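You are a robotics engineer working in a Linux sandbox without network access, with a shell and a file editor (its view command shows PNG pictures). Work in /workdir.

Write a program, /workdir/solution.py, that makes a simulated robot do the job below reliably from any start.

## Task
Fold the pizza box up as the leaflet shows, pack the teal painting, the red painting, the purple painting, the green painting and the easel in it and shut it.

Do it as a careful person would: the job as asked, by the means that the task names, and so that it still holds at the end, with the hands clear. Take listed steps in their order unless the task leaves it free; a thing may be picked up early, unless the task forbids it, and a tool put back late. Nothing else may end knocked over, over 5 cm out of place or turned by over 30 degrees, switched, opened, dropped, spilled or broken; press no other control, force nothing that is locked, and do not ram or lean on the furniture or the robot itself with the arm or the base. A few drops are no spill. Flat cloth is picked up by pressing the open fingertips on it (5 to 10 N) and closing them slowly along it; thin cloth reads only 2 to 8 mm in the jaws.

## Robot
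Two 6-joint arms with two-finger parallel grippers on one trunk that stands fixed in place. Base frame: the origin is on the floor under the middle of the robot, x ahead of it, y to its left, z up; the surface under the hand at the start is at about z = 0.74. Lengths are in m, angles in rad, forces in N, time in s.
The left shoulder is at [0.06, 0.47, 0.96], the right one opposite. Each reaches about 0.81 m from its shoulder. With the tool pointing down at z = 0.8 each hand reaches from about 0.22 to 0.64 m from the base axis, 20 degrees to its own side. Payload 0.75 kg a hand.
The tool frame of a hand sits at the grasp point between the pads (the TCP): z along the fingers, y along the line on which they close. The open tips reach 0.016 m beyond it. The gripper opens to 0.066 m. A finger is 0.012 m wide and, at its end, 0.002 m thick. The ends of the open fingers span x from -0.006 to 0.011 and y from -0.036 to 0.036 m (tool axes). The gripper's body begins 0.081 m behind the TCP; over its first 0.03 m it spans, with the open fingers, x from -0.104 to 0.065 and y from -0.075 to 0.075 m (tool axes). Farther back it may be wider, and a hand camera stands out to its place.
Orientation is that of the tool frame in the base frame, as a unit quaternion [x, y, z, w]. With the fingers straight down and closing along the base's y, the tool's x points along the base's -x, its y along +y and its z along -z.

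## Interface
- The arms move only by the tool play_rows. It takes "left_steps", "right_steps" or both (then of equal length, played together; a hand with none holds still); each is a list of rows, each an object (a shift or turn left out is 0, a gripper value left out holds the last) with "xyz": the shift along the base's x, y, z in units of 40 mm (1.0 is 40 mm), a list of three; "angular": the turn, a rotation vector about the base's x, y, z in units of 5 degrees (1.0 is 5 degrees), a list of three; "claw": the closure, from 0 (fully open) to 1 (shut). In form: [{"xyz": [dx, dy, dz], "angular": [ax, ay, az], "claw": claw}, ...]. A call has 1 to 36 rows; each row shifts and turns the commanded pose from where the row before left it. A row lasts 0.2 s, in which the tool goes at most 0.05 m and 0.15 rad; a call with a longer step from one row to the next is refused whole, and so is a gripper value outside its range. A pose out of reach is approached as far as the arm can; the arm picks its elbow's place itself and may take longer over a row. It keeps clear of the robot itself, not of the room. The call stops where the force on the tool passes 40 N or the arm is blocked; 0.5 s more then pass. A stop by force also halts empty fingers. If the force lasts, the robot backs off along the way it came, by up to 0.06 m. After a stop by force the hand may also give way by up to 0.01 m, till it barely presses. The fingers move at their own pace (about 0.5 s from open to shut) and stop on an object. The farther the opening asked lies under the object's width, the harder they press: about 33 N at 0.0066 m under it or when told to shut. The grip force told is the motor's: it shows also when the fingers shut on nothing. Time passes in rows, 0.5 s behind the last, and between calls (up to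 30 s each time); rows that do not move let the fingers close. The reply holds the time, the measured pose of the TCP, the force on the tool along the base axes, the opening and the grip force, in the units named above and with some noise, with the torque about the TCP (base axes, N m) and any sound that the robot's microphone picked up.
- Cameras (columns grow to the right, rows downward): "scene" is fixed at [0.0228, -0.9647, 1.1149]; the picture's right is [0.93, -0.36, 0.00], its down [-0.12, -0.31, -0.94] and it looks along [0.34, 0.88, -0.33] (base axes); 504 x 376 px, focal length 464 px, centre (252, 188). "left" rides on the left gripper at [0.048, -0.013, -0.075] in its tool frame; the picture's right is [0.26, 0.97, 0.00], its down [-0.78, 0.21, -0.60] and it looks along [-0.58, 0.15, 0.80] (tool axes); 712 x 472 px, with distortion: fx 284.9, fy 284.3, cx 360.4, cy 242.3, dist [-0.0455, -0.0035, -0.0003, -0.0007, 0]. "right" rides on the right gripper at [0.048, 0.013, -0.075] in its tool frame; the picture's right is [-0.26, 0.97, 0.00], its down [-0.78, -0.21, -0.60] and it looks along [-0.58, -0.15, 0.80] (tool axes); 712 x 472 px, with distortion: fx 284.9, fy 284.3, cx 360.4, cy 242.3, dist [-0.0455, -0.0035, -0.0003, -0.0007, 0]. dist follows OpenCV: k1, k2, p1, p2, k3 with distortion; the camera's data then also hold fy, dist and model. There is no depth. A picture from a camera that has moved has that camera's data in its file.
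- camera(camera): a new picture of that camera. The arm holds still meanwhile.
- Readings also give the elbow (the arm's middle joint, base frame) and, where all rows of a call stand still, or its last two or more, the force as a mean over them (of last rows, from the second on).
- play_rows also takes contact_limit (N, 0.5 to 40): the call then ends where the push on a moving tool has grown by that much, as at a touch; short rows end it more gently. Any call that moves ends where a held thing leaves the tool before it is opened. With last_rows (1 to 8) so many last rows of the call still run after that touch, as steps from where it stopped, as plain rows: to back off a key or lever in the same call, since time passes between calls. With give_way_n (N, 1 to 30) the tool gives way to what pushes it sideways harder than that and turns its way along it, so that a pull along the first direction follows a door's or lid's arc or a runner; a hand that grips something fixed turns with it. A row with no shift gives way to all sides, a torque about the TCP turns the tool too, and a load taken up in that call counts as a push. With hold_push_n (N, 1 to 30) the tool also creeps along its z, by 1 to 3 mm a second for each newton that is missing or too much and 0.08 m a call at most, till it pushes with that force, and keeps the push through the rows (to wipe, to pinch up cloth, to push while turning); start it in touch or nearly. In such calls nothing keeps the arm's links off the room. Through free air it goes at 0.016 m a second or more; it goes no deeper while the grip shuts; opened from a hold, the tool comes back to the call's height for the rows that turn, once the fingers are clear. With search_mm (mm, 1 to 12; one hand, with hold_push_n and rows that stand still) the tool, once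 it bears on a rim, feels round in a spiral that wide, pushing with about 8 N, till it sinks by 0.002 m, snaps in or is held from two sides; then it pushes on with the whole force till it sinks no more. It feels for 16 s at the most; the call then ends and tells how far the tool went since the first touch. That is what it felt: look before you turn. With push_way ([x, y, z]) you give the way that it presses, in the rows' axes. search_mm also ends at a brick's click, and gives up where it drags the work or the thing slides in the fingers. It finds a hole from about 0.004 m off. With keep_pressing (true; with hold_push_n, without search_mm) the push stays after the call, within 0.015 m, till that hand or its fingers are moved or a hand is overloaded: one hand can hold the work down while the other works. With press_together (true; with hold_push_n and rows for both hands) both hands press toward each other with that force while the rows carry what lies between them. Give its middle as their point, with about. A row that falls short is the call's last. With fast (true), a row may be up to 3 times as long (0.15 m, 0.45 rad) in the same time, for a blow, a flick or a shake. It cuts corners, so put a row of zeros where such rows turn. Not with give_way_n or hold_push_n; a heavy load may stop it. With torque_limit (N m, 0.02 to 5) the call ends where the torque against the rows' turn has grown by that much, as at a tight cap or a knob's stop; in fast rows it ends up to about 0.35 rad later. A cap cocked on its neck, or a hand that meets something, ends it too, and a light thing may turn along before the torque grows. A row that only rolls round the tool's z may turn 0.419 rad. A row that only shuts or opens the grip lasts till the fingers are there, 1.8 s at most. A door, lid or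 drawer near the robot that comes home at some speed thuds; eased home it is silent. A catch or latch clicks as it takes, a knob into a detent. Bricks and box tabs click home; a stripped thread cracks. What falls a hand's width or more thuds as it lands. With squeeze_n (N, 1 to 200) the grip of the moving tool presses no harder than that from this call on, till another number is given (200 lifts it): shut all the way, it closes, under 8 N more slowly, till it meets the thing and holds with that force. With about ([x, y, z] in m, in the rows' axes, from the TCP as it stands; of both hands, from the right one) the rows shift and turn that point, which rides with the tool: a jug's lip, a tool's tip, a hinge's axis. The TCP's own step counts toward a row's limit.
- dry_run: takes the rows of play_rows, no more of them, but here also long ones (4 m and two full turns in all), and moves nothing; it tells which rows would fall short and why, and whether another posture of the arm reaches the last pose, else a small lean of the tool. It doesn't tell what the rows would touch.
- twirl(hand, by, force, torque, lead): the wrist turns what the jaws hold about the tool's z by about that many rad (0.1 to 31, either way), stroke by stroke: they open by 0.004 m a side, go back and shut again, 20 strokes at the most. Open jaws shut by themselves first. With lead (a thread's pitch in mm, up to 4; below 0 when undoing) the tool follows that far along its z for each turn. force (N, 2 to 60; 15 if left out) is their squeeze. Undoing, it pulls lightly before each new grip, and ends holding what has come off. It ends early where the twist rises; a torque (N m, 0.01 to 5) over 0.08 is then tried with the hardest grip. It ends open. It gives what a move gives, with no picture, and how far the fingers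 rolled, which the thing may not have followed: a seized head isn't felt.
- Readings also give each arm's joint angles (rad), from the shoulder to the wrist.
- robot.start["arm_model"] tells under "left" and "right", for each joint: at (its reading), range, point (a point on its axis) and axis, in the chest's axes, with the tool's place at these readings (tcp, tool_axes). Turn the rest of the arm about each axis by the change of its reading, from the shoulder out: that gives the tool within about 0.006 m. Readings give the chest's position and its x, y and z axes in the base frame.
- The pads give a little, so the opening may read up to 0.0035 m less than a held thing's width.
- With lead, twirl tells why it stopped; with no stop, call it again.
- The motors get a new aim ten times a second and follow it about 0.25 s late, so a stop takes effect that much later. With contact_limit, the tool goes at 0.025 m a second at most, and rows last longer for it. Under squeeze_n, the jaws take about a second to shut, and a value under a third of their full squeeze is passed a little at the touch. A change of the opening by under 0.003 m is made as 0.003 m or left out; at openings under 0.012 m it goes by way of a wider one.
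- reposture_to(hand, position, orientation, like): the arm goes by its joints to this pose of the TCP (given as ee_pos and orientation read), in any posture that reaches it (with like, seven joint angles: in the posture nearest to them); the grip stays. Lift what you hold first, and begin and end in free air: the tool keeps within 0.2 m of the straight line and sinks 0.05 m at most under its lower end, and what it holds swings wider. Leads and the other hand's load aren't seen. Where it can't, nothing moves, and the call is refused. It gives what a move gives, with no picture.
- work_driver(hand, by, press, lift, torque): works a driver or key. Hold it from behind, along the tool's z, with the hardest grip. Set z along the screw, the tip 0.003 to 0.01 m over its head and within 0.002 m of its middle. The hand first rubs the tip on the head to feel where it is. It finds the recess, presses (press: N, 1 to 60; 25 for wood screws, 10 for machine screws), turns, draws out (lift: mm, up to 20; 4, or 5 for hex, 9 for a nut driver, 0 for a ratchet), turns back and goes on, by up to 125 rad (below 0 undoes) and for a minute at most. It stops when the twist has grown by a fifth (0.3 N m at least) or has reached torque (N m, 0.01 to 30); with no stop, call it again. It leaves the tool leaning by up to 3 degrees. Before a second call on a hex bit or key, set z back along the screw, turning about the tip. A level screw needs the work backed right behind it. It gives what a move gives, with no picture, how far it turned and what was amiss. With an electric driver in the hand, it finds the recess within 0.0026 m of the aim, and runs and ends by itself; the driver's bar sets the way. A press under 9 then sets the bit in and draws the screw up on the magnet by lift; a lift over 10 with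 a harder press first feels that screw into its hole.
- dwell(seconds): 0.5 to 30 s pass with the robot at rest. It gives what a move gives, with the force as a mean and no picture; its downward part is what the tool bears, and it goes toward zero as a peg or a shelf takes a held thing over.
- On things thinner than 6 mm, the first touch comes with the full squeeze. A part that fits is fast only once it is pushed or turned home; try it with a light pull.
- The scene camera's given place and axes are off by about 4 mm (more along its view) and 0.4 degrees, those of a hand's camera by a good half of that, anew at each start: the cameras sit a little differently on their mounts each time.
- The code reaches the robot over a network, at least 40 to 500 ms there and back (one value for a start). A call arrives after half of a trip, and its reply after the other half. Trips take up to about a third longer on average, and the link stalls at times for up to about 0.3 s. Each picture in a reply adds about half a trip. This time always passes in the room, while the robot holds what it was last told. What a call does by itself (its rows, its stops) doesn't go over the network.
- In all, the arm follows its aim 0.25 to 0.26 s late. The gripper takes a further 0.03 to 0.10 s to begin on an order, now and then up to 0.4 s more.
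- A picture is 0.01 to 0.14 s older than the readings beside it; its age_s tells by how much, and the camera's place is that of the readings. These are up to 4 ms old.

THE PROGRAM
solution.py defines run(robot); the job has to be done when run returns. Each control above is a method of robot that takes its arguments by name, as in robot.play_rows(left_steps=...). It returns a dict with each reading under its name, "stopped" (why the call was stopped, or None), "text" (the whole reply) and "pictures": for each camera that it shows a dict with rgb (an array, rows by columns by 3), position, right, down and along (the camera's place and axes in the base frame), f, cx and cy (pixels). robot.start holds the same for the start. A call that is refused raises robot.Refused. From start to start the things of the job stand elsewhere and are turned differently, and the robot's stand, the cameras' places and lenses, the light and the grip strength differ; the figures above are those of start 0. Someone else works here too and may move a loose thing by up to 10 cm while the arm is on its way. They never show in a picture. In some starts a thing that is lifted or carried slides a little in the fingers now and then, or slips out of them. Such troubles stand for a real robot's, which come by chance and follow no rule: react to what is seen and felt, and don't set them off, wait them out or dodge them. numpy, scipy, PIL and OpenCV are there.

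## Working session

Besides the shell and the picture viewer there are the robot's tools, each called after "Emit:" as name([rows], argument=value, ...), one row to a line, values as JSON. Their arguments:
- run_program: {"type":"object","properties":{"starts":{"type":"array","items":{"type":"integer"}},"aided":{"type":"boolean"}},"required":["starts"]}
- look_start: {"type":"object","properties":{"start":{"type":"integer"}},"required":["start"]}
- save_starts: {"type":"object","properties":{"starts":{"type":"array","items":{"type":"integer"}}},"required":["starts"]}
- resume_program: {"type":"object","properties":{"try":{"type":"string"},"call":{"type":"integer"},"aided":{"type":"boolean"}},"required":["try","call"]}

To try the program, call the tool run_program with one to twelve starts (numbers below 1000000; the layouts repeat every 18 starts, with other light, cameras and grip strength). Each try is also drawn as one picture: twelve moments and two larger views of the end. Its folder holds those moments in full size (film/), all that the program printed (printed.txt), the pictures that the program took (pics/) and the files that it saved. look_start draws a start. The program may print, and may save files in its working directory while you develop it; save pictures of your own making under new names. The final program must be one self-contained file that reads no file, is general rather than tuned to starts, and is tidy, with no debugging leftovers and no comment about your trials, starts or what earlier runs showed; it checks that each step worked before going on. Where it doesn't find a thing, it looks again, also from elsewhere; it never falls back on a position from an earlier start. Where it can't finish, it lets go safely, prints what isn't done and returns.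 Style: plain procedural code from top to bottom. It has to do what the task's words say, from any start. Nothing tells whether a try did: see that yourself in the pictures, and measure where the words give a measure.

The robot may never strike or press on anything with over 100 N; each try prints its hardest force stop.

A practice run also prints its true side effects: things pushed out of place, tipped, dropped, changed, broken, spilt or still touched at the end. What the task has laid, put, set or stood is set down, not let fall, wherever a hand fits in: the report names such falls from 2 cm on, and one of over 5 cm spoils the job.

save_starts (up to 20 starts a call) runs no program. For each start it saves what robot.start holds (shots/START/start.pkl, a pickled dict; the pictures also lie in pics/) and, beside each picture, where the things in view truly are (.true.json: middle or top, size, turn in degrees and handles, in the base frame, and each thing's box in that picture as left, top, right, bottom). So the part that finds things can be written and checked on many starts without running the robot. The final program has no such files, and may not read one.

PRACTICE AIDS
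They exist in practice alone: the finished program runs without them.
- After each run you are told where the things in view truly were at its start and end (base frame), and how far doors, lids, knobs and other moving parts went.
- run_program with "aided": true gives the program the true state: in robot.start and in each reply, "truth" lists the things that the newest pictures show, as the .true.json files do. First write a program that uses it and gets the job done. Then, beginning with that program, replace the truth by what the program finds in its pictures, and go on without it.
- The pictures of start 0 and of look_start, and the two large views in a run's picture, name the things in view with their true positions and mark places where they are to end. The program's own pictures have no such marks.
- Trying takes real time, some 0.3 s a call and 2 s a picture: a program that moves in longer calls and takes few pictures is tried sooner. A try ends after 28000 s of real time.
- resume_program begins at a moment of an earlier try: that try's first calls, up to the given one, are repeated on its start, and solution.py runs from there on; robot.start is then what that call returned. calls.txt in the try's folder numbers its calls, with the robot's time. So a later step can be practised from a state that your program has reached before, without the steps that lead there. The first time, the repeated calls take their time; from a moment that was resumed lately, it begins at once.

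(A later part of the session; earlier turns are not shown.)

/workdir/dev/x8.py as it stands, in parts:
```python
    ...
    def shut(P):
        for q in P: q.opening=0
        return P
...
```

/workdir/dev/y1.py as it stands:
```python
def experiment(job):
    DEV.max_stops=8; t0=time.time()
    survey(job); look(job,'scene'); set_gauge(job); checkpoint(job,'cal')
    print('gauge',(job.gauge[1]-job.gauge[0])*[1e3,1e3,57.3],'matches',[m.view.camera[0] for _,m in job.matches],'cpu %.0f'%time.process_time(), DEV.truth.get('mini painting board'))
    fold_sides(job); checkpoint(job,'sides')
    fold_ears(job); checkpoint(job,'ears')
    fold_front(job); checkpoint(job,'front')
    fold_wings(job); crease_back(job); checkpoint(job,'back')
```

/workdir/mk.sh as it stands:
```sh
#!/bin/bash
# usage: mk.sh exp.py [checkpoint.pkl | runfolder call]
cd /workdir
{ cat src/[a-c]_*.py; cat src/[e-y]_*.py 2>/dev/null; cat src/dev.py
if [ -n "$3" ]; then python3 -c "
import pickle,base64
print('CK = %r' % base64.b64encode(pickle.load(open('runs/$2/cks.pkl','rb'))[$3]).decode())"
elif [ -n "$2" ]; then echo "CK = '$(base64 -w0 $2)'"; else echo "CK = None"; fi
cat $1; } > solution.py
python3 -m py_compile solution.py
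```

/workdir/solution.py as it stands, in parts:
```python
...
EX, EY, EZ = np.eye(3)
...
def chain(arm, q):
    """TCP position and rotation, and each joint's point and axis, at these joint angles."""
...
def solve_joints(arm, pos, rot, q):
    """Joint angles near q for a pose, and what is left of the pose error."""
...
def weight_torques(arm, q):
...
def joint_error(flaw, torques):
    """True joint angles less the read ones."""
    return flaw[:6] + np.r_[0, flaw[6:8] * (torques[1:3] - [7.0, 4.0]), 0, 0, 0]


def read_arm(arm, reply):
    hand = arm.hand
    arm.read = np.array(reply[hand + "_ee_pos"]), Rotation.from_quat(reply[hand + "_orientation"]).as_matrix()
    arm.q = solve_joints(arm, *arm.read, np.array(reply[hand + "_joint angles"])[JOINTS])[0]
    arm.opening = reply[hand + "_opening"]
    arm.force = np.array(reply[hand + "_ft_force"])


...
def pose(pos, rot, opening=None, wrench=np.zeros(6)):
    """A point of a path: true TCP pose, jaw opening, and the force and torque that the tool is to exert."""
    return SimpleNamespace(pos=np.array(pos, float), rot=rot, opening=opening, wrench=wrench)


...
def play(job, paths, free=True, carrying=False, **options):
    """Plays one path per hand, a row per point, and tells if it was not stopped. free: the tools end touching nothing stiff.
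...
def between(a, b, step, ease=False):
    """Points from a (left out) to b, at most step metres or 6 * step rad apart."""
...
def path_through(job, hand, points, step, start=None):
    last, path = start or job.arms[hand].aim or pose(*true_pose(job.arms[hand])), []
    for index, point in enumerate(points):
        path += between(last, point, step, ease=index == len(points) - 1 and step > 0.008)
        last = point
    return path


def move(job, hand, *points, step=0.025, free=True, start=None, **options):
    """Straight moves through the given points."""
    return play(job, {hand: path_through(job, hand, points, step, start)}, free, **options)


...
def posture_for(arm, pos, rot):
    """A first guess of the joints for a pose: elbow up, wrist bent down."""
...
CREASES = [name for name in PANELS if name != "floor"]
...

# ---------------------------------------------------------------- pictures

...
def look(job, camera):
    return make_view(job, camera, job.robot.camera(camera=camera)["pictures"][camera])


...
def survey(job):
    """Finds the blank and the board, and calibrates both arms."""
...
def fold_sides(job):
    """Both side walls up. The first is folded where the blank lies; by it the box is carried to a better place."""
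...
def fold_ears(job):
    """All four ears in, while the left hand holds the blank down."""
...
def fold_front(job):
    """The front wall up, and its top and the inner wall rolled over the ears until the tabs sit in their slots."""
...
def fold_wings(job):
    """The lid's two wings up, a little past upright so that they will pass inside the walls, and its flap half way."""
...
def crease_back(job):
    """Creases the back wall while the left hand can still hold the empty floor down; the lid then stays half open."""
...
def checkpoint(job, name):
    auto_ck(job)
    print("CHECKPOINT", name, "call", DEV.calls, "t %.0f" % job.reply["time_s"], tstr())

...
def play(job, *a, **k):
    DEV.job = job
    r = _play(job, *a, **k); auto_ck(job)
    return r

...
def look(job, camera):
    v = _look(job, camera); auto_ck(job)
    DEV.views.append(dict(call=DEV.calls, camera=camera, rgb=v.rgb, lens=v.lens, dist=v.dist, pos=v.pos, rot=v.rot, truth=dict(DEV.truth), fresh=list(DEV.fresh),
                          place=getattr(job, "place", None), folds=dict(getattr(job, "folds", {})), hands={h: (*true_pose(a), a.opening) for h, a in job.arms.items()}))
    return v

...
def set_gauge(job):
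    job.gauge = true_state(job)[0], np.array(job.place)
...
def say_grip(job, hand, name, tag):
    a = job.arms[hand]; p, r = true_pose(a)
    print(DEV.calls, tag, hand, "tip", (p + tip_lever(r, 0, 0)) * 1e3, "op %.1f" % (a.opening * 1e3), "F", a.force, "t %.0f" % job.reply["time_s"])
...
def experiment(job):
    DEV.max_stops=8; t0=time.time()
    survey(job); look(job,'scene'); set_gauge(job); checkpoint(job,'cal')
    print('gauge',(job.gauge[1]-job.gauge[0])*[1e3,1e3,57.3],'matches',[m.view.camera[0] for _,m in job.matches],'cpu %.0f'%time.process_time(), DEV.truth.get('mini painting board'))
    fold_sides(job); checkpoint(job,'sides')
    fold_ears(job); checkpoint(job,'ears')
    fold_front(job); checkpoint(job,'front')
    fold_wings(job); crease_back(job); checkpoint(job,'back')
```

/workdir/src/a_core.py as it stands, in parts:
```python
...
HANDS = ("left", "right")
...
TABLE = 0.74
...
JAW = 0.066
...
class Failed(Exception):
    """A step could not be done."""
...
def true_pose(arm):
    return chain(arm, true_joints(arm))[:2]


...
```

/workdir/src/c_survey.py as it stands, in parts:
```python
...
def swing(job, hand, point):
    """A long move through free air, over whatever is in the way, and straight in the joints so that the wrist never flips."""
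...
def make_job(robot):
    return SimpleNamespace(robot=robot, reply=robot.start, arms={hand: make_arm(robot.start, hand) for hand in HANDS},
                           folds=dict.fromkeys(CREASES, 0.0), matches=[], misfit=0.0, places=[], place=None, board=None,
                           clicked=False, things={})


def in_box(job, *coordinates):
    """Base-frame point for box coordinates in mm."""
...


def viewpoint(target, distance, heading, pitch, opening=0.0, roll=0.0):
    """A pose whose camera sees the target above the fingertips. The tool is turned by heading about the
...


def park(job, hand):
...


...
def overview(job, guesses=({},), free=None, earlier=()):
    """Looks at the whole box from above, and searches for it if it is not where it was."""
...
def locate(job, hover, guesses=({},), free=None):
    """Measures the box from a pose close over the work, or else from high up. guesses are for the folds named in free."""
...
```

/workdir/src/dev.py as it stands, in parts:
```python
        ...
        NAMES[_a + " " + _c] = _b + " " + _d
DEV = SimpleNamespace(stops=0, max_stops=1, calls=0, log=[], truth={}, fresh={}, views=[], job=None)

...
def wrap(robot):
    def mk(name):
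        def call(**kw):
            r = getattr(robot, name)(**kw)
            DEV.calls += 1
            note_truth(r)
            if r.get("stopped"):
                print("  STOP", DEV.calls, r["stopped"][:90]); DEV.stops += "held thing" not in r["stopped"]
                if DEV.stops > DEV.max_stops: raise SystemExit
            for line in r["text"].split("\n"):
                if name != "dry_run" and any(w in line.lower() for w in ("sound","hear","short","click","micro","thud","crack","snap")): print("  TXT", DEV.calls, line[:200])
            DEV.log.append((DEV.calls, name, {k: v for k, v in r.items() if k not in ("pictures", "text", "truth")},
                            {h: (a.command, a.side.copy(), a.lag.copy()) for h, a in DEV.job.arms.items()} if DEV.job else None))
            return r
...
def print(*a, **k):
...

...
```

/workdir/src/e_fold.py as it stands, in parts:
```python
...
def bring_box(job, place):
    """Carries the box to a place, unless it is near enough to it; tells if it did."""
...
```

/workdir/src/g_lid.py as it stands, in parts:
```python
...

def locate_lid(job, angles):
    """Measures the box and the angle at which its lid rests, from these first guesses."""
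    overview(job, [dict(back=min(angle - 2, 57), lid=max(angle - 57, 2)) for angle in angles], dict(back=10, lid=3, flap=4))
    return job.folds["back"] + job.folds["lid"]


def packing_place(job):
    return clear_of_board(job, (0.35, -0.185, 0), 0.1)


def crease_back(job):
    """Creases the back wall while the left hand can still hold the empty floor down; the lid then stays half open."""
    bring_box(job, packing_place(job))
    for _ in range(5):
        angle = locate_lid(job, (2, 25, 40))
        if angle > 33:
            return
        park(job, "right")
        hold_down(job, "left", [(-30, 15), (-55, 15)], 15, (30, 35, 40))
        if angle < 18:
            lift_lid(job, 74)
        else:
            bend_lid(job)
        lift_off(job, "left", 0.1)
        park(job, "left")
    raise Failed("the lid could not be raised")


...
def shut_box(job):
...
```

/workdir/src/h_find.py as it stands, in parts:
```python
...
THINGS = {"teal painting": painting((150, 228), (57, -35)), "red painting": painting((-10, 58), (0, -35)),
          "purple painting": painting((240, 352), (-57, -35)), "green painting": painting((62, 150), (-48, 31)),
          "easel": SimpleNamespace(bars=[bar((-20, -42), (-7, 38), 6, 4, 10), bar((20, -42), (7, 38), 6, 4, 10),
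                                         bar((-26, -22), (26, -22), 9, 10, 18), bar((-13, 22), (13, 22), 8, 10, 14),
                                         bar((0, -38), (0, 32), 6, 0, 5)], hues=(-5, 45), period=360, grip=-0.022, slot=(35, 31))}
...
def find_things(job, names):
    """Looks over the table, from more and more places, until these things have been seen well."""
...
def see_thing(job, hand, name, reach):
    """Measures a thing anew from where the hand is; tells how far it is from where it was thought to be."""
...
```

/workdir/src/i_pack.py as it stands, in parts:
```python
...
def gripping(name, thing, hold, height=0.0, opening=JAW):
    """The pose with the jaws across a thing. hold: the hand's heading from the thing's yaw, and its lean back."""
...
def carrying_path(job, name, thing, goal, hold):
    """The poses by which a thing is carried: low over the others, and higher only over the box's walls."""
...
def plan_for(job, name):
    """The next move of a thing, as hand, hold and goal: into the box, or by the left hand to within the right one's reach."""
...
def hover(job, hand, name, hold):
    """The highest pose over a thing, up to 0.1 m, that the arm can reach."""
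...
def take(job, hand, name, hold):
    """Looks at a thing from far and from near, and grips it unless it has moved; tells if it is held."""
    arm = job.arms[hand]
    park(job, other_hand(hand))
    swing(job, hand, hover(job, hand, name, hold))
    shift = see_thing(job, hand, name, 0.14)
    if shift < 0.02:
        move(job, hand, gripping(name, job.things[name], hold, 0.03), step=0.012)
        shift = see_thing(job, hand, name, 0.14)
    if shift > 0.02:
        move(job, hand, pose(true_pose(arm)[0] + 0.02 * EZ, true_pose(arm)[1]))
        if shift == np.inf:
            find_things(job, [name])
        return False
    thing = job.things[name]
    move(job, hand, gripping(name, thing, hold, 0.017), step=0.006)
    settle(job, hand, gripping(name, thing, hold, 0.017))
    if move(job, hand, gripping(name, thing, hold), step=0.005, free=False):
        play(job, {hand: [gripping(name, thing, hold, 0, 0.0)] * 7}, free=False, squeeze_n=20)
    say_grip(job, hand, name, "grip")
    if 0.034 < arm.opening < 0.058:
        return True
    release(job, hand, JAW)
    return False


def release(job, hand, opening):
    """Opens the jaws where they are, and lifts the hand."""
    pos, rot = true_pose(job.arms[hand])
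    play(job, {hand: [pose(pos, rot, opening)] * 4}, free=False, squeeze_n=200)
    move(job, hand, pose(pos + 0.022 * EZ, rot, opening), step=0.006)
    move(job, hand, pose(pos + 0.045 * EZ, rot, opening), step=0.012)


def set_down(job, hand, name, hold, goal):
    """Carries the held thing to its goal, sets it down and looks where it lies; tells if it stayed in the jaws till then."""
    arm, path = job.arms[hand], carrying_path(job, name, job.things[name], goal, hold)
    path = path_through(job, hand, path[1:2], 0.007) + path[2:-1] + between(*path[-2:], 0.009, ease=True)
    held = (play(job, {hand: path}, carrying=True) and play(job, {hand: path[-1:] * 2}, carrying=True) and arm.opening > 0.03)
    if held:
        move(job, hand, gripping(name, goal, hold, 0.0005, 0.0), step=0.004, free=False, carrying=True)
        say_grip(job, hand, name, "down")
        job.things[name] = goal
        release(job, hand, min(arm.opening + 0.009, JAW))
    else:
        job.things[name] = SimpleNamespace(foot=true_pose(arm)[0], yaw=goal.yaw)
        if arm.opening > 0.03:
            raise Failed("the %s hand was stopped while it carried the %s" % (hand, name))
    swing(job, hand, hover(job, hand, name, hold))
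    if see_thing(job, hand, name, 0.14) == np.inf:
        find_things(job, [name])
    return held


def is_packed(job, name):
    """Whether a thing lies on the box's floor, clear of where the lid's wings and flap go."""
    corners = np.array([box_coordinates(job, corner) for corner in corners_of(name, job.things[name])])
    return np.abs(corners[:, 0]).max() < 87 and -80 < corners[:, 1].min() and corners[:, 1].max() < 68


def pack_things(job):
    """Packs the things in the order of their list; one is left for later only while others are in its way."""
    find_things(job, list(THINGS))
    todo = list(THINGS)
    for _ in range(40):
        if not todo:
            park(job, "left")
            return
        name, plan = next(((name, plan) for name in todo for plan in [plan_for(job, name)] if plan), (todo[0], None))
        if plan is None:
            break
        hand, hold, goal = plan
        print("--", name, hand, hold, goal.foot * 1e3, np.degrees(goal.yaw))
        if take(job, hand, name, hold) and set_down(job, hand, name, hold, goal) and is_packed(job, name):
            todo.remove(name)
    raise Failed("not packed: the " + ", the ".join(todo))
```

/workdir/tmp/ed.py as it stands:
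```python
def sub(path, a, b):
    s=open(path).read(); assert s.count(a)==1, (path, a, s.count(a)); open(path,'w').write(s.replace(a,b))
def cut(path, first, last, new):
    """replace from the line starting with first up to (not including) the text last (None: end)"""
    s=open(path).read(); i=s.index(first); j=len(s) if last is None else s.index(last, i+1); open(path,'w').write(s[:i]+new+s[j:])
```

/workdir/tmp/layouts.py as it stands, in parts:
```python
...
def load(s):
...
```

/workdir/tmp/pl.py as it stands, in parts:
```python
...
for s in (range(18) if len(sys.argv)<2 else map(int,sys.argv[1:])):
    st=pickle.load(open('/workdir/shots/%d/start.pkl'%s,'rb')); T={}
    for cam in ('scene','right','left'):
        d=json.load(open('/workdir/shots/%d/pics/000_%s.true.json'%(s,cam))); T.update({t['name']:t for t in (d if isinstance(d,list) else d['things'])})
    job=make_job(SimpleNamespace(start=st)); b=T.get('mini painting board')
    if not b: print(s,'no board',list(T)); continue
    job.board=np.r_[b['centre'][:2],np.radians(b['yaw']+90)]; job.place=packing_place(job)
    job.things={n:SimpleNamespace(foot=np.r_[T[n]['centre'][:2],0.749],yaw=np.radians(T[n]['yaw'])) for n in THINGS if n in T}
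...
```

```bash
cd /workdir/tmp; python3 - <<'EOF'
from ed import *
sub('pl.py',"    if not b: print(s,'no board',list(T)); continue\n","    if not b: b=dict(centre=np.mean([T[n]['centre'] for n in THINGS],axis=0),yaw=T['easel']['yaw'])\n")
P='/workdir/src/i_pack.py'
sub(P,'''    swing(job, hand, hover(job, hand, name, hold))
    if see_thing(job, hand, name, 0.14) == np.inf:
        find_things(job, [name])
    return held
''','''    swing(job, hand, hover(job, hand, name, hold))
    if see_thing(job, hand, name, 0.14) == np.inf:
        find_things(job, [name])
    return held
''')
cut(P,'def pack_things(job):',None,'''def left_to_pack(job, names):
    """Looks into the box from above, and tells which of these things do not lie in it as they should."""
    park(job, "left")
    locate(job, viewpoint(in_box(job, 0, -10, 0), 0.3, 0, 0, JAW))
    lost = [name for name in names if see_thing(job, "right", name, 0.14) == np.inf]
    if lost:
        find_things(job, lost)
    return [name for name in names if not is_packed(job, name)]


def pack_things(job):
    """Packs the things in the order of their list; one is left for later only while others are in its way."""
    find_things(job, list(THINGS))
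    todo = list(THINGS)
    for _ in range(40):
        name, plan = next(((name, plan) for name in todo for plan in [plan_for(job, name)] if plan), (None, None))
        if plan is None:
            break
        hand, hold, goal = plan
        print("--", name, hand, hold, goal.foot * 1e3, np.degrees(goal.yaw))
        if take(job, hand, name, hold) and set_down(job, hand, name, hold, goal) and hand == "right":
            out = left_to_pack(job, [other for other in THINGS if other == name or other not in todo])
            todo = [other for other in THINGS if other in out or other in todo and other != name]
        if not todo:
            return
    raise Failed("not packed: the " + ", the ".join(todo))
''')
sub(P,'''    swing(job, hand, hover(job, hand, name, hold))
    if see_thing(job, hand, name, 0.14) == np.inf:
        find_things(job, [name])
    return held
''','''        find_things(job, [name])
    return held
''')
sub(P,'''        job.things[name] = SimpleNamespace(foot=true_pose(arm)[0], yaw=goal.yaw)
        if arm.opening > 0.03:
            raise Failed("the %s hand was stopped while it carried the %s" % (hand, name))
''','''        if arm.opening > 0.03:
            raise Failed("the %s hand was stopped while it carried the %s" % (hand, name))
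        release(job, hand, JAW)
''')
G='/workdir/src/g_lid.py'
cut(G,'def locate_lid(job, angles):','def packing_place','''def locate_lid(job, *states):
    """Measures the box and the angle at which its lid rests, from first guesses of the back wall's and the lid's folds."""
    overview(job, [dict(back=back, lid=lid) for back, lid in states], dict(back=10, lid=4, flap=4))
    return job.folds["back"] + job.folds["lid"]


''')
sub(G,'locate_lid(job, (2, 25, 40))','locate_lid(job, (1, 1), (23, 2), (33, 10))')
open(G,'a').write('''

def close_box(job):
    """Shuts the lid with its flap and wings inside the walls, and sees that it stays shut."""
    for _ in range(3):
        bring_box(job, packing_place(job))
        locate_lid(job, (job.folds["back"], job.folds["lid"]))
        park(job, "right")
        shut_box(job)
        park(job, "left")
        job.folds["flap"] = 75.0
        if locate_lid(job, (89, 91), (85, 75), (70, 60), (52, 45)) > 172:
            return
    raise Failed("the lid did not stay shut")
''')
open('/workdir/src/j_main.py','w').write('''

# ---------------------------------------------------------------- the job

def withdraw(job):
    """Lets go of whatever the hands hold, and takes them up and out of the way."""
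    for hand in HANDS:
        try:
            if true_pose(job.arms[hand])[0][2] < TABLE + 0.2:
                release(job, hand, JAW)
            park(job, hand)
        except (Failed, job.robot.Refused) as reason:
            print("The %s hand could not be taken away: %s" % (hand, reason))


def run(robot):
    job = make_job(robot)
    steps = [("finding the box", survey), ("folding up the sides", fold_sides), ("folding in the ears", fold_ears),
             ("folding the front wall", fold_front), ("folding the lid's wings and flap", fold_wings),
             ("creasing the back wall", crease_back), ("packing", pack_things), ("shutting the lid", close_box)]
    for number, (_, step) in enumerate(steps):
        try:
            step(job)
        except (Failed, robot.Refused) as reason:
            print("Stopped: %s. Not done: %s." % (reason, ", ".join(title for title, _ in steps[number:])))
            break
    else:
        print("The box is folded, packed and shut.")
    withdraw(job)
''')
sub('/workdir/src/dev.py','''            r = getattr(robot, name)(**kw)
''','''            if time.time() > DEV.until: print("FAILED real time", DEV.calls); raise SystemExit
            r = getattr(robot, name)(**kw)
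''')
sub('/workdir/src/dev.py','DEV = SimpleNamespace(stops=0,','DEV = SimpleNamespace(until=1e99, stops=0,')
EOF
sed -n '/^def set_down/,/^def is_packed/p' ../src/i_pack.py; cd ..; ./mk.sh dev/y1.py; cd tmp; python3 pl.py 8 14 15 16
```

```text
def set_down(job, hand, name, hold, goal):
    """Carries the held thing to its goal, sets it down and looks where it lies; tells if it stayed in the jaws till then."""
    arm, path = job.arms[hand], carrying_path(job, name, job.things[name], goal, hold)
    path = path_through(job, hand, path[1:2], 0.007) + path[2:-1] + between(*path[-2:], 0.009, ease=True)
    held = (play(job, {hand: path}, carrying=True) and play(job, {hand: path[-1:] * 2}, carrying=True) and arm.opening > 0.03)
    if held:
        move(job, hand, gripping(name, goal, hold, 0.0005, 0.0), step=0.004, free=False, carrying=True)
        say_grip(job, hand, name, "down")
        job.things[name] = goal
        release(job, hand, min(arm.opening + 0.009, JAW))
    else:
        if arm.opening > 0.03:
            raise Failed("the %s hand was stopped while it carried the %s" % (hand, name))
        release(job, hand, JAW)
        find_things(job, [name])
    return held


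def is_packed(job, name):
8 5 tL12(30,0) tR0 rL0(30,0) rR0 pL0(30,0) pR0 gL0(30,0) gR0 eL0(30,0) eR0 2s
14 5 tL0(30,0) tR0 rL0(30,0) rR0 pL0(30,0) pR0 gL12(30,0) gR0 eL33(30,0) eR0 1s
15 5 tL0(30,0) tR0 rL33(30,0) rR0 pL0(30,0) pR0 gL0(30,0) gR0 eL0(30,0) eR0 2s
16 5 tL0(30,0) tR0 rL0(30,0) rR0 pL0(30,0) pR0 gL24(30,0) gR0 eL33(30,0) eR0 2s
```

```bash
cd /workdir/tmp; python3 - <<'EOF'
from ed import *
P='/workdir/src/i_pack.py'
cut(P,'def release(job, hand, opening):','def is_packed','''def release(job, hand, opening):
    """Opens the jaws where they are, and lifts the hand if it is low."""
    pos, rot = true_pose(job.arms[hand])
    play(job, {hand: [pose(pos, rot, opening)] * 4}, free=False, squeeze_n=200)
    if pos[2] < TABLE + 0.055:
        move(job, hand, pose(pos + 0.022 * EZ, rot, opening), step=0.006)
        move(job, hand, pose(pos + 0.045 * EZ, rot, opening), step=0.012)


def set_down(job, hand, name, hold, goal):
    """Carries the held thing to its goal and sets it down; tells if it got there. If the hand is stopped on its way,
    the thing is put back; if it slips out, it is looked for."""
    arm, thing = job.arms[hand], job.things[name]
    path = carrying_path(job, name, thing, goal, hold)
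    path = path_through(job, hand, path[1:2], 0.007) + path[2:-1] + between(*path[-2:], 0.009, ease=True)
    arrived = play(job, {hand: path}, carrying=True) and play(job, {hand: path[-1:] * 2}, carrying=True)
    if arm.opening < 0.03 or "held thing left" in (job.reply["stopped"] or ""):
        print("SLIPPED", name)
        release(job, hand, JAW)
        find_things(job, [name])
        return False
    if not arrived:
        goal = thing
        move(job, hand, gripping(name, goal, hold, 0.05, 0.0), step=0.012, carrying=True)
    move(job, hand, gripping(name, goal, hold, 0.0005, 0.0), step=0.004, free=False, carrying=True)
    say_grip(job, hand, name, "down")
    job.things[name], arrived = goal, arrived and arm.opening > 0.03
    release(job, hand, min(max(arm.opening, 0.048) + 0.009, JAW))
    return arrived


''')
EOF
cd ..; cat > dev/z1.py <<EOF
def experiment(job):
    DEV.max_stops=12; DEV.until=$(( $(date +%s) + 66*60 )); t0=time.time()
    c=np.array(DEV.truth['pizza box']['centre'][:2])
    only=min(np.linalg.norm(c-p) for p in ([0.431,-0.329],[0.386,-0.319],[0.336,-0.337],[0.44,-0.277]))<0.006
    print('began',time.strftime('%H:%M:%S'),only)
    survey(job); look(job,'scene'); set_gauge(job); checkpoint(job,'cal')
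    if not only:
        fold_sides(job); checkpoint(job,'sides')
        fold_ears(job); checkpoint(job,'ears')
        fold_front(job); checkpoint(job,'front')
        fold_wings(job); crease_back(job); checkpoint(job,'back')
    pack_things(job); checkpoint(job,'packed')
    if not only:
        close_box(job)
    withdraw(job); look(job,'scene'); checkpoint(job,'end'); print('real',time.time()-t0,'cpu',time.process_time())
EOF
./mk.sh dev/z1.py; python3 -m pyflakes solution.py 2>/dev/null | head; cat show.sh last.sh
```

```text
#!/bin/bash
# usage: show.sh RUN [pattern]
for d in /workdir/runs/$1_*; do echo "## $d"; grep -E "${2:-.}" $d/dev.txt | cut -c1-${3:-170}; done
#!/bin/bash
d=$(ls -d /workdir/runs/* | tail -1); echo $d; head -${1:-14} $d/dev.txt | cut -c1-${2:-160}
```

```bash
cd /workdir/tmp; cat > fake.py <<'EOF'
import sys,pickle,json
sys.path.insert(0,'/workdir')
import solution as S
from solution import *
s=int(sys.argv[1])
st=pickle.load(open('/workdir/shots/%d/start.pkl'%s,'rb')); T={}
for cam in ('scene','right','left'):
    d=json.load(open('/workdir/shots/%d/pics/000_%s.true.json'%(s,cam))); T.update({t['name']:t for t in (d if isinstance(d,list) else d['things'])})
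st.pop('truth',None)
class R:
    start=st; Refused=ValueError; t=0; n=0
    def reply(self):
        r=dict(self.last); r['time_s']=self.t; r['text']=''; r['stopped']=None; return r
    def play_rows(self,left_steps=None,right_steps=None,**k):
        self.t+=0.7+0.2*len(left_steps or right_steps); self.n+=1
        for h,rows in (('left',left_steps),('right',right_steps)):
            if rows:
                assert all(np.linalg.norm(r['xyz'])<=1.25 and np.linalg.norm(r['angular'])*5<8.6 for r in rows)
                a=job.arms[h]; q=a.q
                tq=solve_joints(a,a.aim.pos,a.aim.rot,posture_for(a,a.aim.pos,a.aim.rot))[0]; q=tq-joint_error(a.flaw,weight_torques(a,tq))
                p,r=chain(a,q)[:2]; self.last[h+'_ee_pos']=p; self.last[h+'_orientation']=Rotation.from_matrix(r).as_quat(); self.last[h+'_joint angles']=np.insert(q,2,0)
                o=(1-rows[-1]['claw'])*JAW
                self.last[h+'_opening']=0.049 if o<0.01 and self.last[h+'_opening']>0.04 and packing else o
        return self.reply()
    def camera(self,camera): return dict(pictures=st['pictures'])
    def dwell(self,seconds): self.t+=seconds; return self.reply()
robot=R(); robot.last=dict(st); job=make_job(robot); b=T['mini painting board']; packing=True
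S.print=print=S._print
job.board=np.r_[b['centre'][:2],np.radians(b['yaw']+90)]; job.place=packing_place(job)
job.folds.update(dict.fromkeys(CREASES,90.)); job.folds.update(back=33.,lid=10.,flap=45.)
first={n:SimpleNamespace(foot=np.r_[T[n]['centre'][:2],0.749],yaw=np.radians(T[n]['yaw'])) for n in THINGS}
S.find_thing=lambda job,view,name,near,reach: SimpleNamespace(foot=job.things.get(name,first[name]).foot.copy(),yaw=job.things.get(name,first[name]).yaw,score=0.9)
S.locate=lambda job,hover,*a: swing(job,'right',hover)
S.tell_thing=lambda *a:None
pack_things(job); print(robot.t,robot.n); packing=False
S.say2=S.tell=lambda *a:None
def ov(job,guesses,free): job.folds.update(guesses[0])
S.overview=ov
close_box(job); withdraw(job); print(robot.t,robot.n)
EOF
python3 fake.py 5 2>&1 | tail -42
```

```text
-- teal painting left (0, 0) [305.   5. 740.] -70.0
0 grip left tip [482. 176. 754.] op 49.0 F [ 0.2 -0.4  0. ] t 17
0 down left tip [305.    5.  745.5] op 49.0 F [ 0.2 -0.4  0. ] t 26
-- teal painting right (0, 0) [ 407. -220.  743.] 0.0
0 grip right tip [305.   5. 745.] op 49.0 F [ 0.2 -0.4 -0.5] t 48
0 down right tip [ 407.  -220.   748.5] op 49.0 F [ 0.2 -0.4 -0.5] t 58
-- red painting left (0, 0) [305.   5. 740.] -70.0
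0 grip left tip [449.  92. 754.] op 49.0 F [ 0.2 -0.4  0. ] t 81
0 down left tip [305.    5.  745.5] op 49.0 F [ 0.2 -0.4  0. ] t 89
-- red painting right (0, 0) [ 350. -220.  743.] 0.0
0 grip right tip [305.   5. 745.] op 49.0 F [ 0.2 -0.4 -0.5] t 111
0 down right tip [ 350.  -220.   748.5] op 49.0 F [ 0.2 -0.4 -0.5] t 120
-- purple painting left (90, 12) [305.   5. 740.] -160.0
0 grip left tip [570. 142. 754.] op 49.0 F [ 0.2 -0.4  0. ] t 141
0 down left tip [305.    5.  745.5] op 49.0 F [ 0.2 -0.4  0. ] t 151
-- purple painting right (90, 0) [ 293. -220.  743.] -90.0
0 grip right tip [305.   5. 745.] op 49.0 F [ 0.2 -0.4 -0.5] t 173
0 down right tip [ 293.  -220.   748.5] op 49.0 F [ 0.2 -0.4 -0.5] t 183
-- green painting left (90, 24) [305.   5. 740.] -160.0
0 grip left tip [538.  58. 754.] op 49.0 F [ 0.2 -0.4  0. ] t 203
0 down left tip [305.    5.  745.5] op 49.0 F [ 0.2 -0.4  0. ] t 212
-- green painting right (90, 0) [ 302. -154.  743.] -90.0
0 grip right tip [305.   5. 745.] op 49.0 F [ 0.2 -0.4 -0.5] t 234
0 down right tip [ 302.  -154.   748.5] op 49.0 F [ 0.2 -0.4 -0.5] t 244
-- easel left (90, 33) [305.   5. 740.] -180.0
0 grip left tip [622.5  73.9 754. ] op 49.0 F [ 0.2 -0.4  0. ] t 265
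0 down left tip [305.   27.  745.5] op 49.0 F [ 0.2 -0.4  0. ] t 275
-- easel right (90, 0) [ 385. -154.  743.] -90.0
0 grip right tip [305.  27. 745.] op 49.0 F [ 0.2 -0.4 -0.5] t 297
0 down right tip [ 363.  -154.   748.5] op 49.0 F [ 0.2 -0.4 -0.5] t 307
313.4000000000001 126
left (-1, 0) 0.3035004706122204
push (-1, 0) 0.41836700638864766
407.7000000000001 153
```

Emit:
run_program(starts=[18,24,29,20,25,23,21,34,32,28,31,26], aided=true)

```text
start 18: the program ran to its end; ended at 2144 s after 924 calls; force stops 1, the hardest at 46 N; side effects: none; picture: runs/094_start18/film.png
truly, at the start (base frame, m): pizza box middle [0.319, -0.186, 0.741], turned 158.0 degrees; teal painting middle [0.472, 0.347, 0.757], turned 159.0 degrees; pizza box inside top [0.319, -0.187, 0.743], turned 158.0 degrees; red painting middle [0.388, 0.38, 0.757], turned 160.0 degrees; purple painting middle [0.438, 0.259, 0.757], turned 157.0 degrees; green painting middle [0.354, 0.291, 0.757], turned 161.0 degrees; easel middle [0.362, 0.186, 0.758], turned 159.0 degrees; pizza box right front ear middle [0.251, -0.032, 0.741], turned to -0.0 degrees (shut 90.0, open 0.0); pizza box inner wall middle [0.382, -0.028, 0.741], turned to 0.0 degrees (shut 90.0, open 0.0); pizza box wall top middle [0.372, -0.053, 0.741], turned to -0.0 degrees (shut 90.0, open 0.0); pizza box front wall middle [0.362, -0.078, 0.741], turned to -0.0 degrees (shut 90.0, open 0.0); pizza box right side middle [0.207, -0.141, 0.741], turned to 0.0 degrees (shut 90.0, open 0.0); mini painting board middle [0.396, 0.275, 0.744], turned 159.0 degrees; pizza box left front ear middle [0.475, -0.122, 0.741], turned to -0.0 degrees (shut 90.0, open 0.0); pizza box left side middle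 [0.431, -0.231, 0.741], turned to 0.0 degrees (shut 90.0, open 0.0); pizza box right back ear middle [0.165, -0.248, 0.741], turned to 0.0 degrees (shut 90.0, open 0.0)
truly, at the end (base frame, m): pizza box middle [0.345, -0.184, 0.741], turned 179.0 degrees; teal painting middle [0.404, -0.218, 0.751], turned -2.0 degrees; pizza box inside top [0.345, -0.186, 0.743], turned 179.0 degrees; red painting middle [0.346, -0.216, 0.751], turned 87.0 degrees; purple painting middle [0.288, -0.217, 0.751], turned 88.0 degrees; easel middle [0.385, -0.151, 0.752], turned -91.0 degrees; pizza box back wall middle [0.343, -0.277, 0.766], turned to 87.5 degrees (shut 90.0, open 0.0); pizza box right back ear middle [0.273, -0.271, 0.766], turned to 89.5 degrees (shut 90.0, open 0.0); pizza box left back ear middle [0.413, -0.274, 0.766], turned to 89.4 degrees (shut 90.0, open 0.0); mini painting board middle [0.396, 0.275, 0.744], turned 159.0 degrees; pizza box lid middle [0.345, -0.191, 0.786], turned to 94.6 degrees (shut 90.0, open 0.0); pizza box right side middle [0.248, -0.182, 0.766], turned to 89.6 degrees (shut 90.0, open 0.0); pizza box left lid wing middle [0.435, -0.191, 0.767], turned to 96.9 degrees (shut 90.0, open 0.0); pizza box left side middle [0.442, -0.186, 0.766], turned to 89.6 degrees (shut 90.0, open 0.0); pizza box wall top middle [0.347, -0.096, 0.789], turned to 93.5 degrees (shut 90.0, open 0.0); pizza box lid flap middle [0.347, -0.104, 0.763], turned to 85.1 degrees (shut 90.0, open 0.0)
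truly, parts that move: pizza box right front ear turns from 90 (shut) to 0 (open) degrees: -0 at the start, -28.1 to 145.5 on the way, 89.6 at the end; pizza box inner wall turns from 90 (shut) to 0 (open) degrees: 0 at the start, 0 to 106.5 on the way, 85.6 at the end; pizza box wall top turns from 90 (shut) to 0 (open) degrees: -0 at the start, -0.2 to 93.7 on the way, 93.5 at the end; pizza box front wall turns from 90 (shut) to 0 (open) degrees: -0 at the start, -2.9 to 92.7 on the way, 89.4 at the end; pizza box right side turns from 90 (shut) to 0 (open) degrees: 0 at the start, 0 to 146.8 on the way, 89.6 at the end; pizza box left front ear turns from 90 (shut) to 0 (open) degrees: -0 at the start, -20.4 to 145.2 on the way, 89.6 at the end; pizza box left side turns from 90 (shut) to 0 (open) degrees: 0 at the start, 0 to 143.6 on the way, 89.6 at the end; pizza box right back ear turns from 90 (shut) to 0 (open) degrees: 0 at the start, -28 to 145.7 on the way, 89.5 at the end
CHECKPOINT back call 629 t 1563 342 -186 y0 t0 | s90,90 fe90,90 be85,85 F89,93,86 w98,95,58 L35,7
CHECKPOINT packed call 884 t 2037 342 -186 y0 t0 | s90,90 fe90,90 be85,85 F89,93,86 w98,95,58 L35,7
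CHECKPOINT end call 924 t 2144 345 -184 y-1 t0 | s90,90 fe90,90 be89,90 F89,94,86 w97,94,85 L88,95

start 24: the program ran to its end; ended at 2334 s after 837 calls; force stops 0; side effects: none; picture: runs/094_start24/film.png
truly, at the start (base frame, m): pizza box middle [0.419, -0.271, 0.741], turned 162.0 degrees; teal painting middle [0.296, 0.081, 0.757], turned -73.0 degrees; pizza box inside top [0.418, -0.273, 0.743], turned 162.0 degrees; red painting middle [0.322, -0.005, 0.757], turned -73.0 degrees; purple painting middle [0.387, 0.108, 0.757], turned -75.0 degrees; green painting middle [0.413, 0.022, 0.757], turned -71.0 degrees; easel middle [0.491, 0.092, 0.758], turned -73.0 degrees; pizza box left side middle [0.533, -0.309, 0.741], turned to 0.0 degrees (shut 90.0, open 0.0); pizza box back wall middle [0.383, -0.381, 0.741], turned to -0.0 degrees (shut 90.0, open 0.0); pizza box left back ear middle [0.497, -0.418, 0.741], turned to 0.0 degrees (shut 90.0, open 0.0); pizza box front wall middle [0.455, -0.161, 0.741], turned to -0.0 degrees (shut 90.0, open 0.0); pizza box right side middle [0.304, -0.234, 0.741], turned to 0.0 degrees (shut 90.0, open 0.0); pizza box left front ear middle [0.57, -0.197, 0.741], turned to -0.0 degrees (shut 90.0, open 0.0); pizza box right back ear middle [0.268, -0.343, 0.741], turned to 0.0 degrees (shut 90.0, open 0.0); pizza box wall top middle [0.463, -0.135, 0.741], turned to -0.0 degrees (shut 90.0, open 0.0); pizza box lid middle [0.348, -0.486, 0.741], turned to 0.0 degrees (shut 90.0, open 0.0)
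truly, at the end (base frame, m): pizza box inside top [0.344, -0.18, 0.743], turned -179.0 degrees; easel middle [0.379, -0.146, 0.752], turned -90.0 degrees; pizza box back wall middle [0.345, -0.271, 0.766], turned to 87.5 degrees (shut 90.0, open 0.0); pizza box right back ear middle [0.275, -0.268, 0.766], turned to 89.5 degrees (shut 90.0, open 0.0); pizza box lid middle [0.344, -0.186, 0.786], turned to 94.6 degrees (shut 90.0, open 0.0); pizza box right side middle [0.247, -0.179, 0.766], turned to 89.6 degrees (shut 90.0, open 0.0); pizza box left lid wing middle [0.434, -0.182, 0.767], turned to 96.1 degrees (shut 90.0, open 0.0); pizza box left side middle [0.441, -0.177, 0.766], turned to 89.6 degrees (shut 90.0, open 0.0); pizza box wall top middle [0.343, -0.09, 0.79], turned to 90.3 degrees (shut 90.0, open 0.0); pizza box lid flap middle [0.343, -0.098, 0.763], turned to 85.1 degrees (shut 90.0, open 0.0); pizza box inner wall middle [0.343, -0.094, 0.766], turned to 88.8 degrees (shut 90.0, open 0.0); pizza box front wall middle [0.343, -0.087, 0.766], turned to 89.4 degrees (shut 90.0, open 0.0)
truly, parts that move: pizza box left side turns from 90 (shut) to 0 (open) degrees: 0 at the start, 0 to 146.3 on the way, 89.6 at the end; pizza box back wall turns from 90 (shut) to 0 (open) degrees: -0 at the start, -0.4 to 90.5 on the way, 87.5 at the end; pizza box left back ear turns from 90 (shut) to 0 (open) degrees: 0 at the start, -27.3 to 145 on the way, 89.5 at the end; pizza box front wall turns from 90 (shut) to 0 (open) degrees: -0 at the start, -1.2 to 91.3 on the way, 89.4 at the end; pizza box right side turns from 90 (shut) to 0 (open) degrees: 0 at the start, 0 to 148.3 on the way, 89.6 at the end; pizza box left front ear turns from 90 (shut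) to 0 (open) degrees: -0 at the start, -27.3 to 145.2 on the way, 89.6 at the end; pizza box right back ear turns from 90 (shut) to 0 (open) degrees: 0 at the start, -32.8 to 145.2 on the way, 89.5 at the end; pizza box wall top turns from 90 (shut) to 0 (open) degrees: -0 at the start, -0.2 to 96.7 on the way, 90.3 at the end
CHECKPOINT back call 630 t 1846 342 -185 y0 t0 | be85,85 w97,95,44 L38,-0
CHECKPOINT packed call 797 t 2204 342 -185 y0 t0 | be85,85 w97,95,44 L38,-0
CHECKPOINT end call 837 t 2333 344 -178 y1 t0 | be90,90 w96,94,85 L88,95

start 29: the program ran to its end; ended at 2016 s after 847 calls; force stops 0; side effects: none; picture: runs/094_start29/film.png
truly, at the start (base frame, m): pizza box middle [0.449, -0.374, 0.741], turned -179.0 degrees; teal painting middle [0.337, 0.09, 0.757], turned -61.0 degrees; pizza box inside top [0.449, -0.376, 0.743], turned -179.0 degrees; red painting middle [0.381, 0.011, 0.757], turned -60.0 degrees; purple painting middle [0.419, 0.137, 0.757], turned -62.0 degrees; green painting middle [0.464, 0.058, 0.757], turned -58.0 degrees; easel middle [0.524, 0.144, 0.758], turned -61.0 degrees; mini painting board middle [0.442, 0.097, 0.744], turned -61.0 degrees; pizza box right front ear middle [0.327, -0.259, 0.741], turned to -0.0 degrees (shut 90.0, open 0.0); pizza box wall top middle [0.447, -0.231, 0.741], turned to -0.0 degrees (shut 90.0, open 0.0); pizza box front wall middle [0.447, -0.259, 0.741], turned to -0.0 degrees (shut 90.0, open 0.0); pizza box inner wall middle [0.446, -0.204, 0.741], turned to 0.0 degrees (shut 90.0, open 0.0); pizza box right side middle [0.328, -0.376, 0.741], turned to 0.0 degrees (shut 90.0, open 0.0); pizza box left front ear middle [0.568, -0.255, 0.741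], turned to -0.0 degrees (shut 90.0, open 0.0); pizza box right back ear middle [0.33, -0.492, 0.741], turned to 0.0 degrees (shut 90.0, open 0.0); pizza box left side middle [0.57, -0.373, 0.741], turned to 0.0 degrees (shut 90.0, open 0.0)
truly, at the end (base frame, m): pizza box inside top [0.358, -0.179, 0.743], turned -178.0 degrees; easel middle [0.391, -0.144, 0.752], turned -87.0 degrees; pizza box back wall middle [0.361, -0.27, 0.766], turned to 87.5 degrees (shut 90.0, open 0.0); pizza box right back ear middle [0.291, -0.268, 0.766], turned to 89.5 degrees (shut 90.0, open 0.0); pizza box lid middle [0.359, -0.185, 0.786], turned to 94.6 degrees (shut 90.0, open 0.0); pizza box right lid wing middle [0.268, -0.185, 0.767], turned to 94.6 degrees (shut 90.0, open 0.0); pizza box right side middle [0.262, -0.18, 0.766], turned to 89.6 degrees (shut 90.0, open 0.0); pizza box left side middle [0.455, -0.175, 0.766], turned to 89.6 degrees (shut 90.0, open 0.0); pizza box wall top middle [0.356, -0.089, 0.79], turned to 90.6 degrees (shut 90.0, open 0.0); pizza box lid flap middle [0.356, -0.097, 0.763], turned to 85.1 degrees (shut 90.0, open 0.0); pizza box inner wall middle [0.356, -0.093, 0.766], turned to 88.6 degrees (shut 90.0, open 0.0); pizza box front wall middle [0.356, -0.086, 0.766], turned to 89.4 degrees (shut 90.0, open 0.0); box leaflet middle [0.712, -0.306, 0.873], turned -88.0 degrees; mini painting board middle [0.442, 0.097, 0.744], turned -61.0 degrees
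truly, parts that move: pizza box right front ear turns from 90 (shut) to 0 (open) degrees: -0 at the start, -18 to 145.2 on the way, 89.6 at the end; pizza box wall top turns from 90 (shut) to 0 (open) degrees: -0 at the start, -0.2 to 96.5 on the way, 90.6 at the end; pizza box front wall turns from 90 (shut) to 0 (open) degrees: -0 at the start, -1.6 to 91.7 on the way, 89.4 at the end; pizza box inner wall turns from 90 (shut) to 0 (open) degrees: 0 at the start, 0 to 110.6 on the way, 88.6 at the end; pizza box right side turns from 90 (shut) to 0 (open) degrees: 0 at the start, 0 to 142.9 on the way, 89.6 at the end; pizza box left front ear turns from 90 (shut) to 0 (open) degrees: -0 at the start, -18.9 to 144.8 on the way, 89.6 at the end; pizza box right back ear turns from 90 (shut) to 0 (open) degrees: 0 at the start, -18 to 145.5 on the way, 89.5 at the end; pizza box left side turns from 90 (shut) to 0 (open) degrees: 0 at the start, 0 to 143.1 on the way, 89.6 at the end
CHECKPOINT back call 656 t 1646 358 -184 y1 t0 | be84,84 w95,95,59 L36,5
CHECKPOINT packed call 811 t 1910 358 -184 y1 t0 | be84,84 w95,95,59 L36,5
CHECKPOINT end call 847 t 2016 358 -177 y2 t0 | be90,90 w95,95,85 L88,95

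start 20: the program ran to its end; ended at 2477 s after 1038 calls; force stops 1, the hardest at 42 N; side effects: none; picture: runs/094_start20/film.png
truly, at the start (base frame, m): pizza box middle [0.424, -0.177, 0.741], turned 158.0 degrees; teal painting middle [0.66, 0.115, 0.757], turned 84.0 degrees; pizza box inside top [0.423, -0.178, 0.743], turned 158.0 degrees; red painting middle [0.669, 0.204, 0.757], turned 85.0 degrees; purple painting middle [0.566, 0.124, 0.757], turned 83.0 degrees; green painting middle [0.575, 0.213, 0.757], turned 86.0 degrees; easel middle [0.476, 0.178, 0.758], turned 84.0 degrees; pizza box right side middle [0.312, -0.131, 0.741], turned to 0.0 degrees (shut 90.0, open 0.0); pizza box right front ear middle [0.357, -0.022, 0.741], turned to -0.0 degrees (shut 90.0, open 0.0); pizza box front wall middle [0.468, -0.07, 0.741], turned to -0.0 degrees (shut 90.0, open 0.0); pizza box wall top middle [0.478, -0.044, 0.741], turned to -0.0 degrees (shut 90.0, open 0.0); pizza box right back ear middle [0.268, -0.238, 0.741], turned to 0.0 degrees (shut 90.0, open 0.0); pizza box inner wall middle [0.488, -0.02, 0.741], turned to 0.0 degrees (shut 90.0, open 0.0); pizza box back wall middle [0.379, -0.284, 0.741], turned to -0.0 degrees (shut 90.0, open 0.0); pizza box left side middle [0.535, -0.223, 0.741], turned to 0.0 degrees (shut 90.0, open 0.0); pizza box left front ear middle [0.58, -0.114, 0.741], turned to -0.0 degrees (shut 90.0, open 0.0)
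truly, at the end (base frame, m): pizza box middle [0.354, -0.178, 0.741], turned -180.0 degrees; teal painting middle [0.411, -0.211, 0.751], turned 1.0 degrees; pizza box inside top [0.354, -0.179, 0.743], turned -180.0 degrees; red painting middle [0.354, -0.212, 0.751], turned 86.0 degrees; easel middle [0.393, -0.145, 0.752], turned -90.0 degrees; pizza box back wall middle [0.355, -0.27, 0.766], turned to 87.5 degrees (shut 90.0, open 0.0); pizza box right back ear middle [0.285, -0.266, 0.766], turned to 89.5 degrees (shut 90.0, open 0.0); pizza box lid middle [0.354, -0.185, 0.786], turned to 94.7 degrees (shut 90.0, open 0.0); pizza box right side middle [0.258, -0.178, 0.766], turned to 89.6 degrees (shut 90.0, open 0.0); pizza box left lid wing middle [0.447, -0.182, 0.767], turned to 89.2 degrees (shut 90.0, open 0.0); pizza box left side middle [0.451, -0.177, 0.766], turned to 89.6 degrees (shut 90.0, open 0.0); pizza box wall top middle [0.354, -0.089, 0.789], turned to 91.3 degrees (shut 90.0, open 0.0); pizza box lid flap middle [0.354, -0.097, 0.763], turned to 85.0 degrees (shut 90.0, open 0.0); pizza box inner wall middle [0.354, -0.093, 0.766], turned to 87.9 degrees (shut 90.0, open 0.0); pizza box front wall middle [0.354, -0.086, 0.766], turned to 89.4 degrees (shut 90.0, open 0.0); mini painting board middle [0.57, 0.169, 0.744], turned 84.0 degrees
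truly, parts that move: pizza box right side turns from 90 (shut) to 0 (open) degrees: 0 at the start, 0 to 141.7 on the way, 89.6 at the end; pizza box right front ear turns from 90 (shut) to 0 (open) degrees: -0 at the start, -14.9 to 144.7 on the way, 89.6 at the end; pizza box front wall turns from 90 (shut) to 0 (open) degrees: -0 at the start, -2.7 to 92.8 on the way, 89.4 at the end; pizza box wall top turns from 90 (shut) to 0 (open) degrees: -0 at the start, -0.1 to 98.3 on the way, 91.3 at the end; pizza box right back ear turns from 90 (shut) to 0 (open) degrees: 0 at the start, -14.9 to 144.5 on the way, 89.5 at the end; pizza box inner wall turns from 90 (shut) to 0 (open) degrees: 0 at the start, 0 to 107.8 on the way, 87.9 at the end; pizza box back wall turns from 90 (shut) to 0 (open) degrees: -0 at the start, -0.4 to 90.5 on the way, 87.5 at the end; pizza box left side turns from 90 (shut) to 0 (open) degrees: 0 at the start, 0 to 143 on the way, 89.6 at the end
CHECKPOINT back call 771 t 1916 353 -182 y1 t0 | be85,85 w90,96,47 L36,6
CHECKPOINT packed call 999 t 2370 353 -182 y1 t0 | be85,85 w90,96,47 L36,6
CHECKPOINT end call 1038 t 2476 354 -178 y0 t0 | be90,90 w89,95,85 L88,95

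start 25: the program ran to its end; ended at 2166 s after 897 calls; force stops 1, the hardest at 45 N; side effects: none; picture: runs/094_start25/film.png
truly, at the start (base frame, m): pizza box middle [0.358, -0.257, 0.741], turned 142.0 degrees; teal painting middle [0.32, 0.198, 0.757], turned -109.0 degrees; pizza box inside top [0.357, -0.259, 0.743], turned 142.0 degrees; red painting middle [0.29, 0.113, 0.757], turned -108.0 degrees; purple painting middle [0.41, 0.167, 0.757], turned -110.0 degrees; green painting middle [0.38, 0.082, 0.757], turned -107.0 degrees; easel middle [0.485, 0.093, 0.758], turned -109.0 degrees; pizza box front wall middle [0.429, -0.166, 0.741], turned to -0.0 degrees (shut 90.0, open 0.0); pizza box wall top middle [0.446, -0.144, 0.741], turned to -0.0 degrees (shut 90.0, open 0.0); pizza box right side middle [0.263, -0.183, 0.741], turned to 0.0 degrees (shut 90.0, open 0.0); mini painting board middle [0.395, 0.124, 0.744], turned -109.0 degrees; pizza box right front ear middle [0.335, -0.09, 0.741], turned to 0.0 degrees (shut 90.0, open 0.0); pizza box inner wall middle [0.463, -0.123, 0.741], turned to -0.0 degrees (shut 90.0, open 0.0); pizza box left side middle [0.453, -0.332, 0.741], turned to -0.0 degrees (shut 90.0, open 0.0); pizza box left front ear middle [0.525, -0.239, 0.741], turned to -0.0 degrees (shut 90.0, open 0.0); pizza box back wall middle [0.287, -0.348, 0.741], turned to -0.0 degrees (shut 90.0, open 0.0)
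truly, at the end (base frame, m): pizza box middle [0.339, -0.18, 0.741], turned -179.0 degrees; pizza box inside top [0.339, -0.181, 0.743], turned -179.0 degrees; easel middle [0.373, -0.147, 0.752], turned -88.0 degrees; pizza box back wall middle [0.341, -0.272, 0.766], turned to 87.5 degrees (shut 90.0, open 0.0); pizza box right back ear middle [0.271, -0.269, 0.766], turned to 89.4 degrees (shut 90.0, open 0.0); pizza box lid middle [0.339, -0.187, 0.786], turned to 94.6 degrees (shut 90.0, open 0.0); pizza box right side middle [0.243, -0.181, 0.766], turned to 89.6 degrees (shut 90.0, open 0.0); pizza box left lid wing middle [0.43, -0.183, 0.767], turned to 92.7 degrees (shut 90.0, open 0.0); pizza box left side middle [0.436, -0.178, 0.766], turned to 89.6 degrees (shut 90.0, open 0.0); pizza box wall top middle [0.338, -0.091, 0.789], turned to 93.7 degrees (shut 90.0, open 0.0); pizza box lid flap middle [0.338, -0.099, 0.763], turned to 85.0 degrees (shut 90.0, open 0.0); pizza box inner wall middle [0.338, -0.095, 0.765], turned to 85.5 degrees (shut 90.0, open 0.0); mini painting board middle [0.395, 0.124, 0.744], turned -109.0 degrees; pizza box front wall middle [0.338, -0.088, 0.766], turned to 89.4 degrees (shut 90.0, open 0.0)
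truly, parts that move: pizza box front wall turns from 90 (shut) to 0 (open) degrees: -0 at the start, -1.6 to 91.8 on the way, 89.4 at the end; pizza box wall top turns from 90 (shut) to 0 (open) degrees: -0 at the start, -0.1 to 98.2 on the way, 93.7 at the end; pizza box right side turns from 90 (shut) to 0 (open) degrees: 0 at the start, 0 to 146.3 on the way, 89.6 at the end; pizza box right front ear turns from 90 (shut) to 0 (open) degrees: 0 at the start, -27.9 to 145.5 on the way, 89.6 at the end; pizza box inner wall turns from 90 (shut) to 0 (open) degrees: -0 at the start, -0 to 108.2 on the way, 85.5 at the end; pizza box left side turns from 90 (shut) to 0 (open) degrees: -0 at the start, -0 to 151.7 on the way, 89.6 at the end; pizza box left front ear turns from 90 (shut) to 0 (open) degrees: -0 at the start, -47.9 to 141.3 on the way, 89.6 at the end; pizza box back wall turns from 90 (shut) to 0 (open) degrees: -0 at the start, -0.7 to 90.5 on the way, 87.5 at the end
CHECKPOINT back call 690 t 1753 339 -182 y1 t0 | s90,90 fe90,90 be84,84 F89,94,86 w93,97,58 L29,16
CHECKPOINT packed call 860 t 2059 339 -182 y1 t0 | s90,90 fe90,90 be84,84 F89,94,86 w93,97,58 L29,16
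CHECKPOINT end call 897 t 2165 339 -180 y1 t0 | s90,90 fe90,90 be89,89 F89,94,86 w93,96,85 L88,95

start 23: the program crashed; ended at 0 s after 1 calls; force stops 0; side effects: none; picture: runs/094_start23/film.png
truly, at the start (base frame, m): pizza box middle [0.465, -0.241, 0.741], turned -176.0 degrees; teal painting middle [0.482, 0.176, 0.757], turned -111.0 degrees; pizza box inside top [0.465, -0.243, 0.743], turned -176.0 degrees; red painting middle [0.449, 0.092, 0.757], turned -110.0 degrees; purple painting middle [0.57, 0.142, 0.757], turned -112.0 degrees; green painting middle [0.538, 0.058, 0.757], turned -109.0 degrees; easel middle [0.643, 0.066, 0.758], turned -111.0 degrees; pizza box back wall middle [0.474, -0.356, 0.741], turned to -0.0 degrees (shut 90.0, open 0.0); pizza box left side middle [0.585, -0.232, 0.741], turned to 0.0 degrees (shut 90.0, open 0.0); pizza box right side middle [0.344, -0.25, 0.741], turned to 0.0 degrees (shut 90.0, open 0.0); pizza box left back ear middle [0.594, -0.347, 0.741], turned to 0.0 degrees (shut 90.0, open 0.0); pizza box right back ear middle [0.353, -0.365, 0.741], turned to 0.0 degrees (shut 90.0, open 0.0); pizza box front wall middle [0.456, -0.125, 0.741], turned to -0.0 degrees (shut 90.0, open 0.0); pizza box wall top middle [0.454, -0.098, 0.741], turned to -0.0 degrees (shut 90.0, open 0.0); pizza box lid middle [0.482, -0.467, 0.741], turned to 0.0 degrees (shut 90.0, open 0.0); pizza box left front ear middle [0.576, -0.115, 0.741], turned to -0.0 degrees (shut 90.0, open 0.0)
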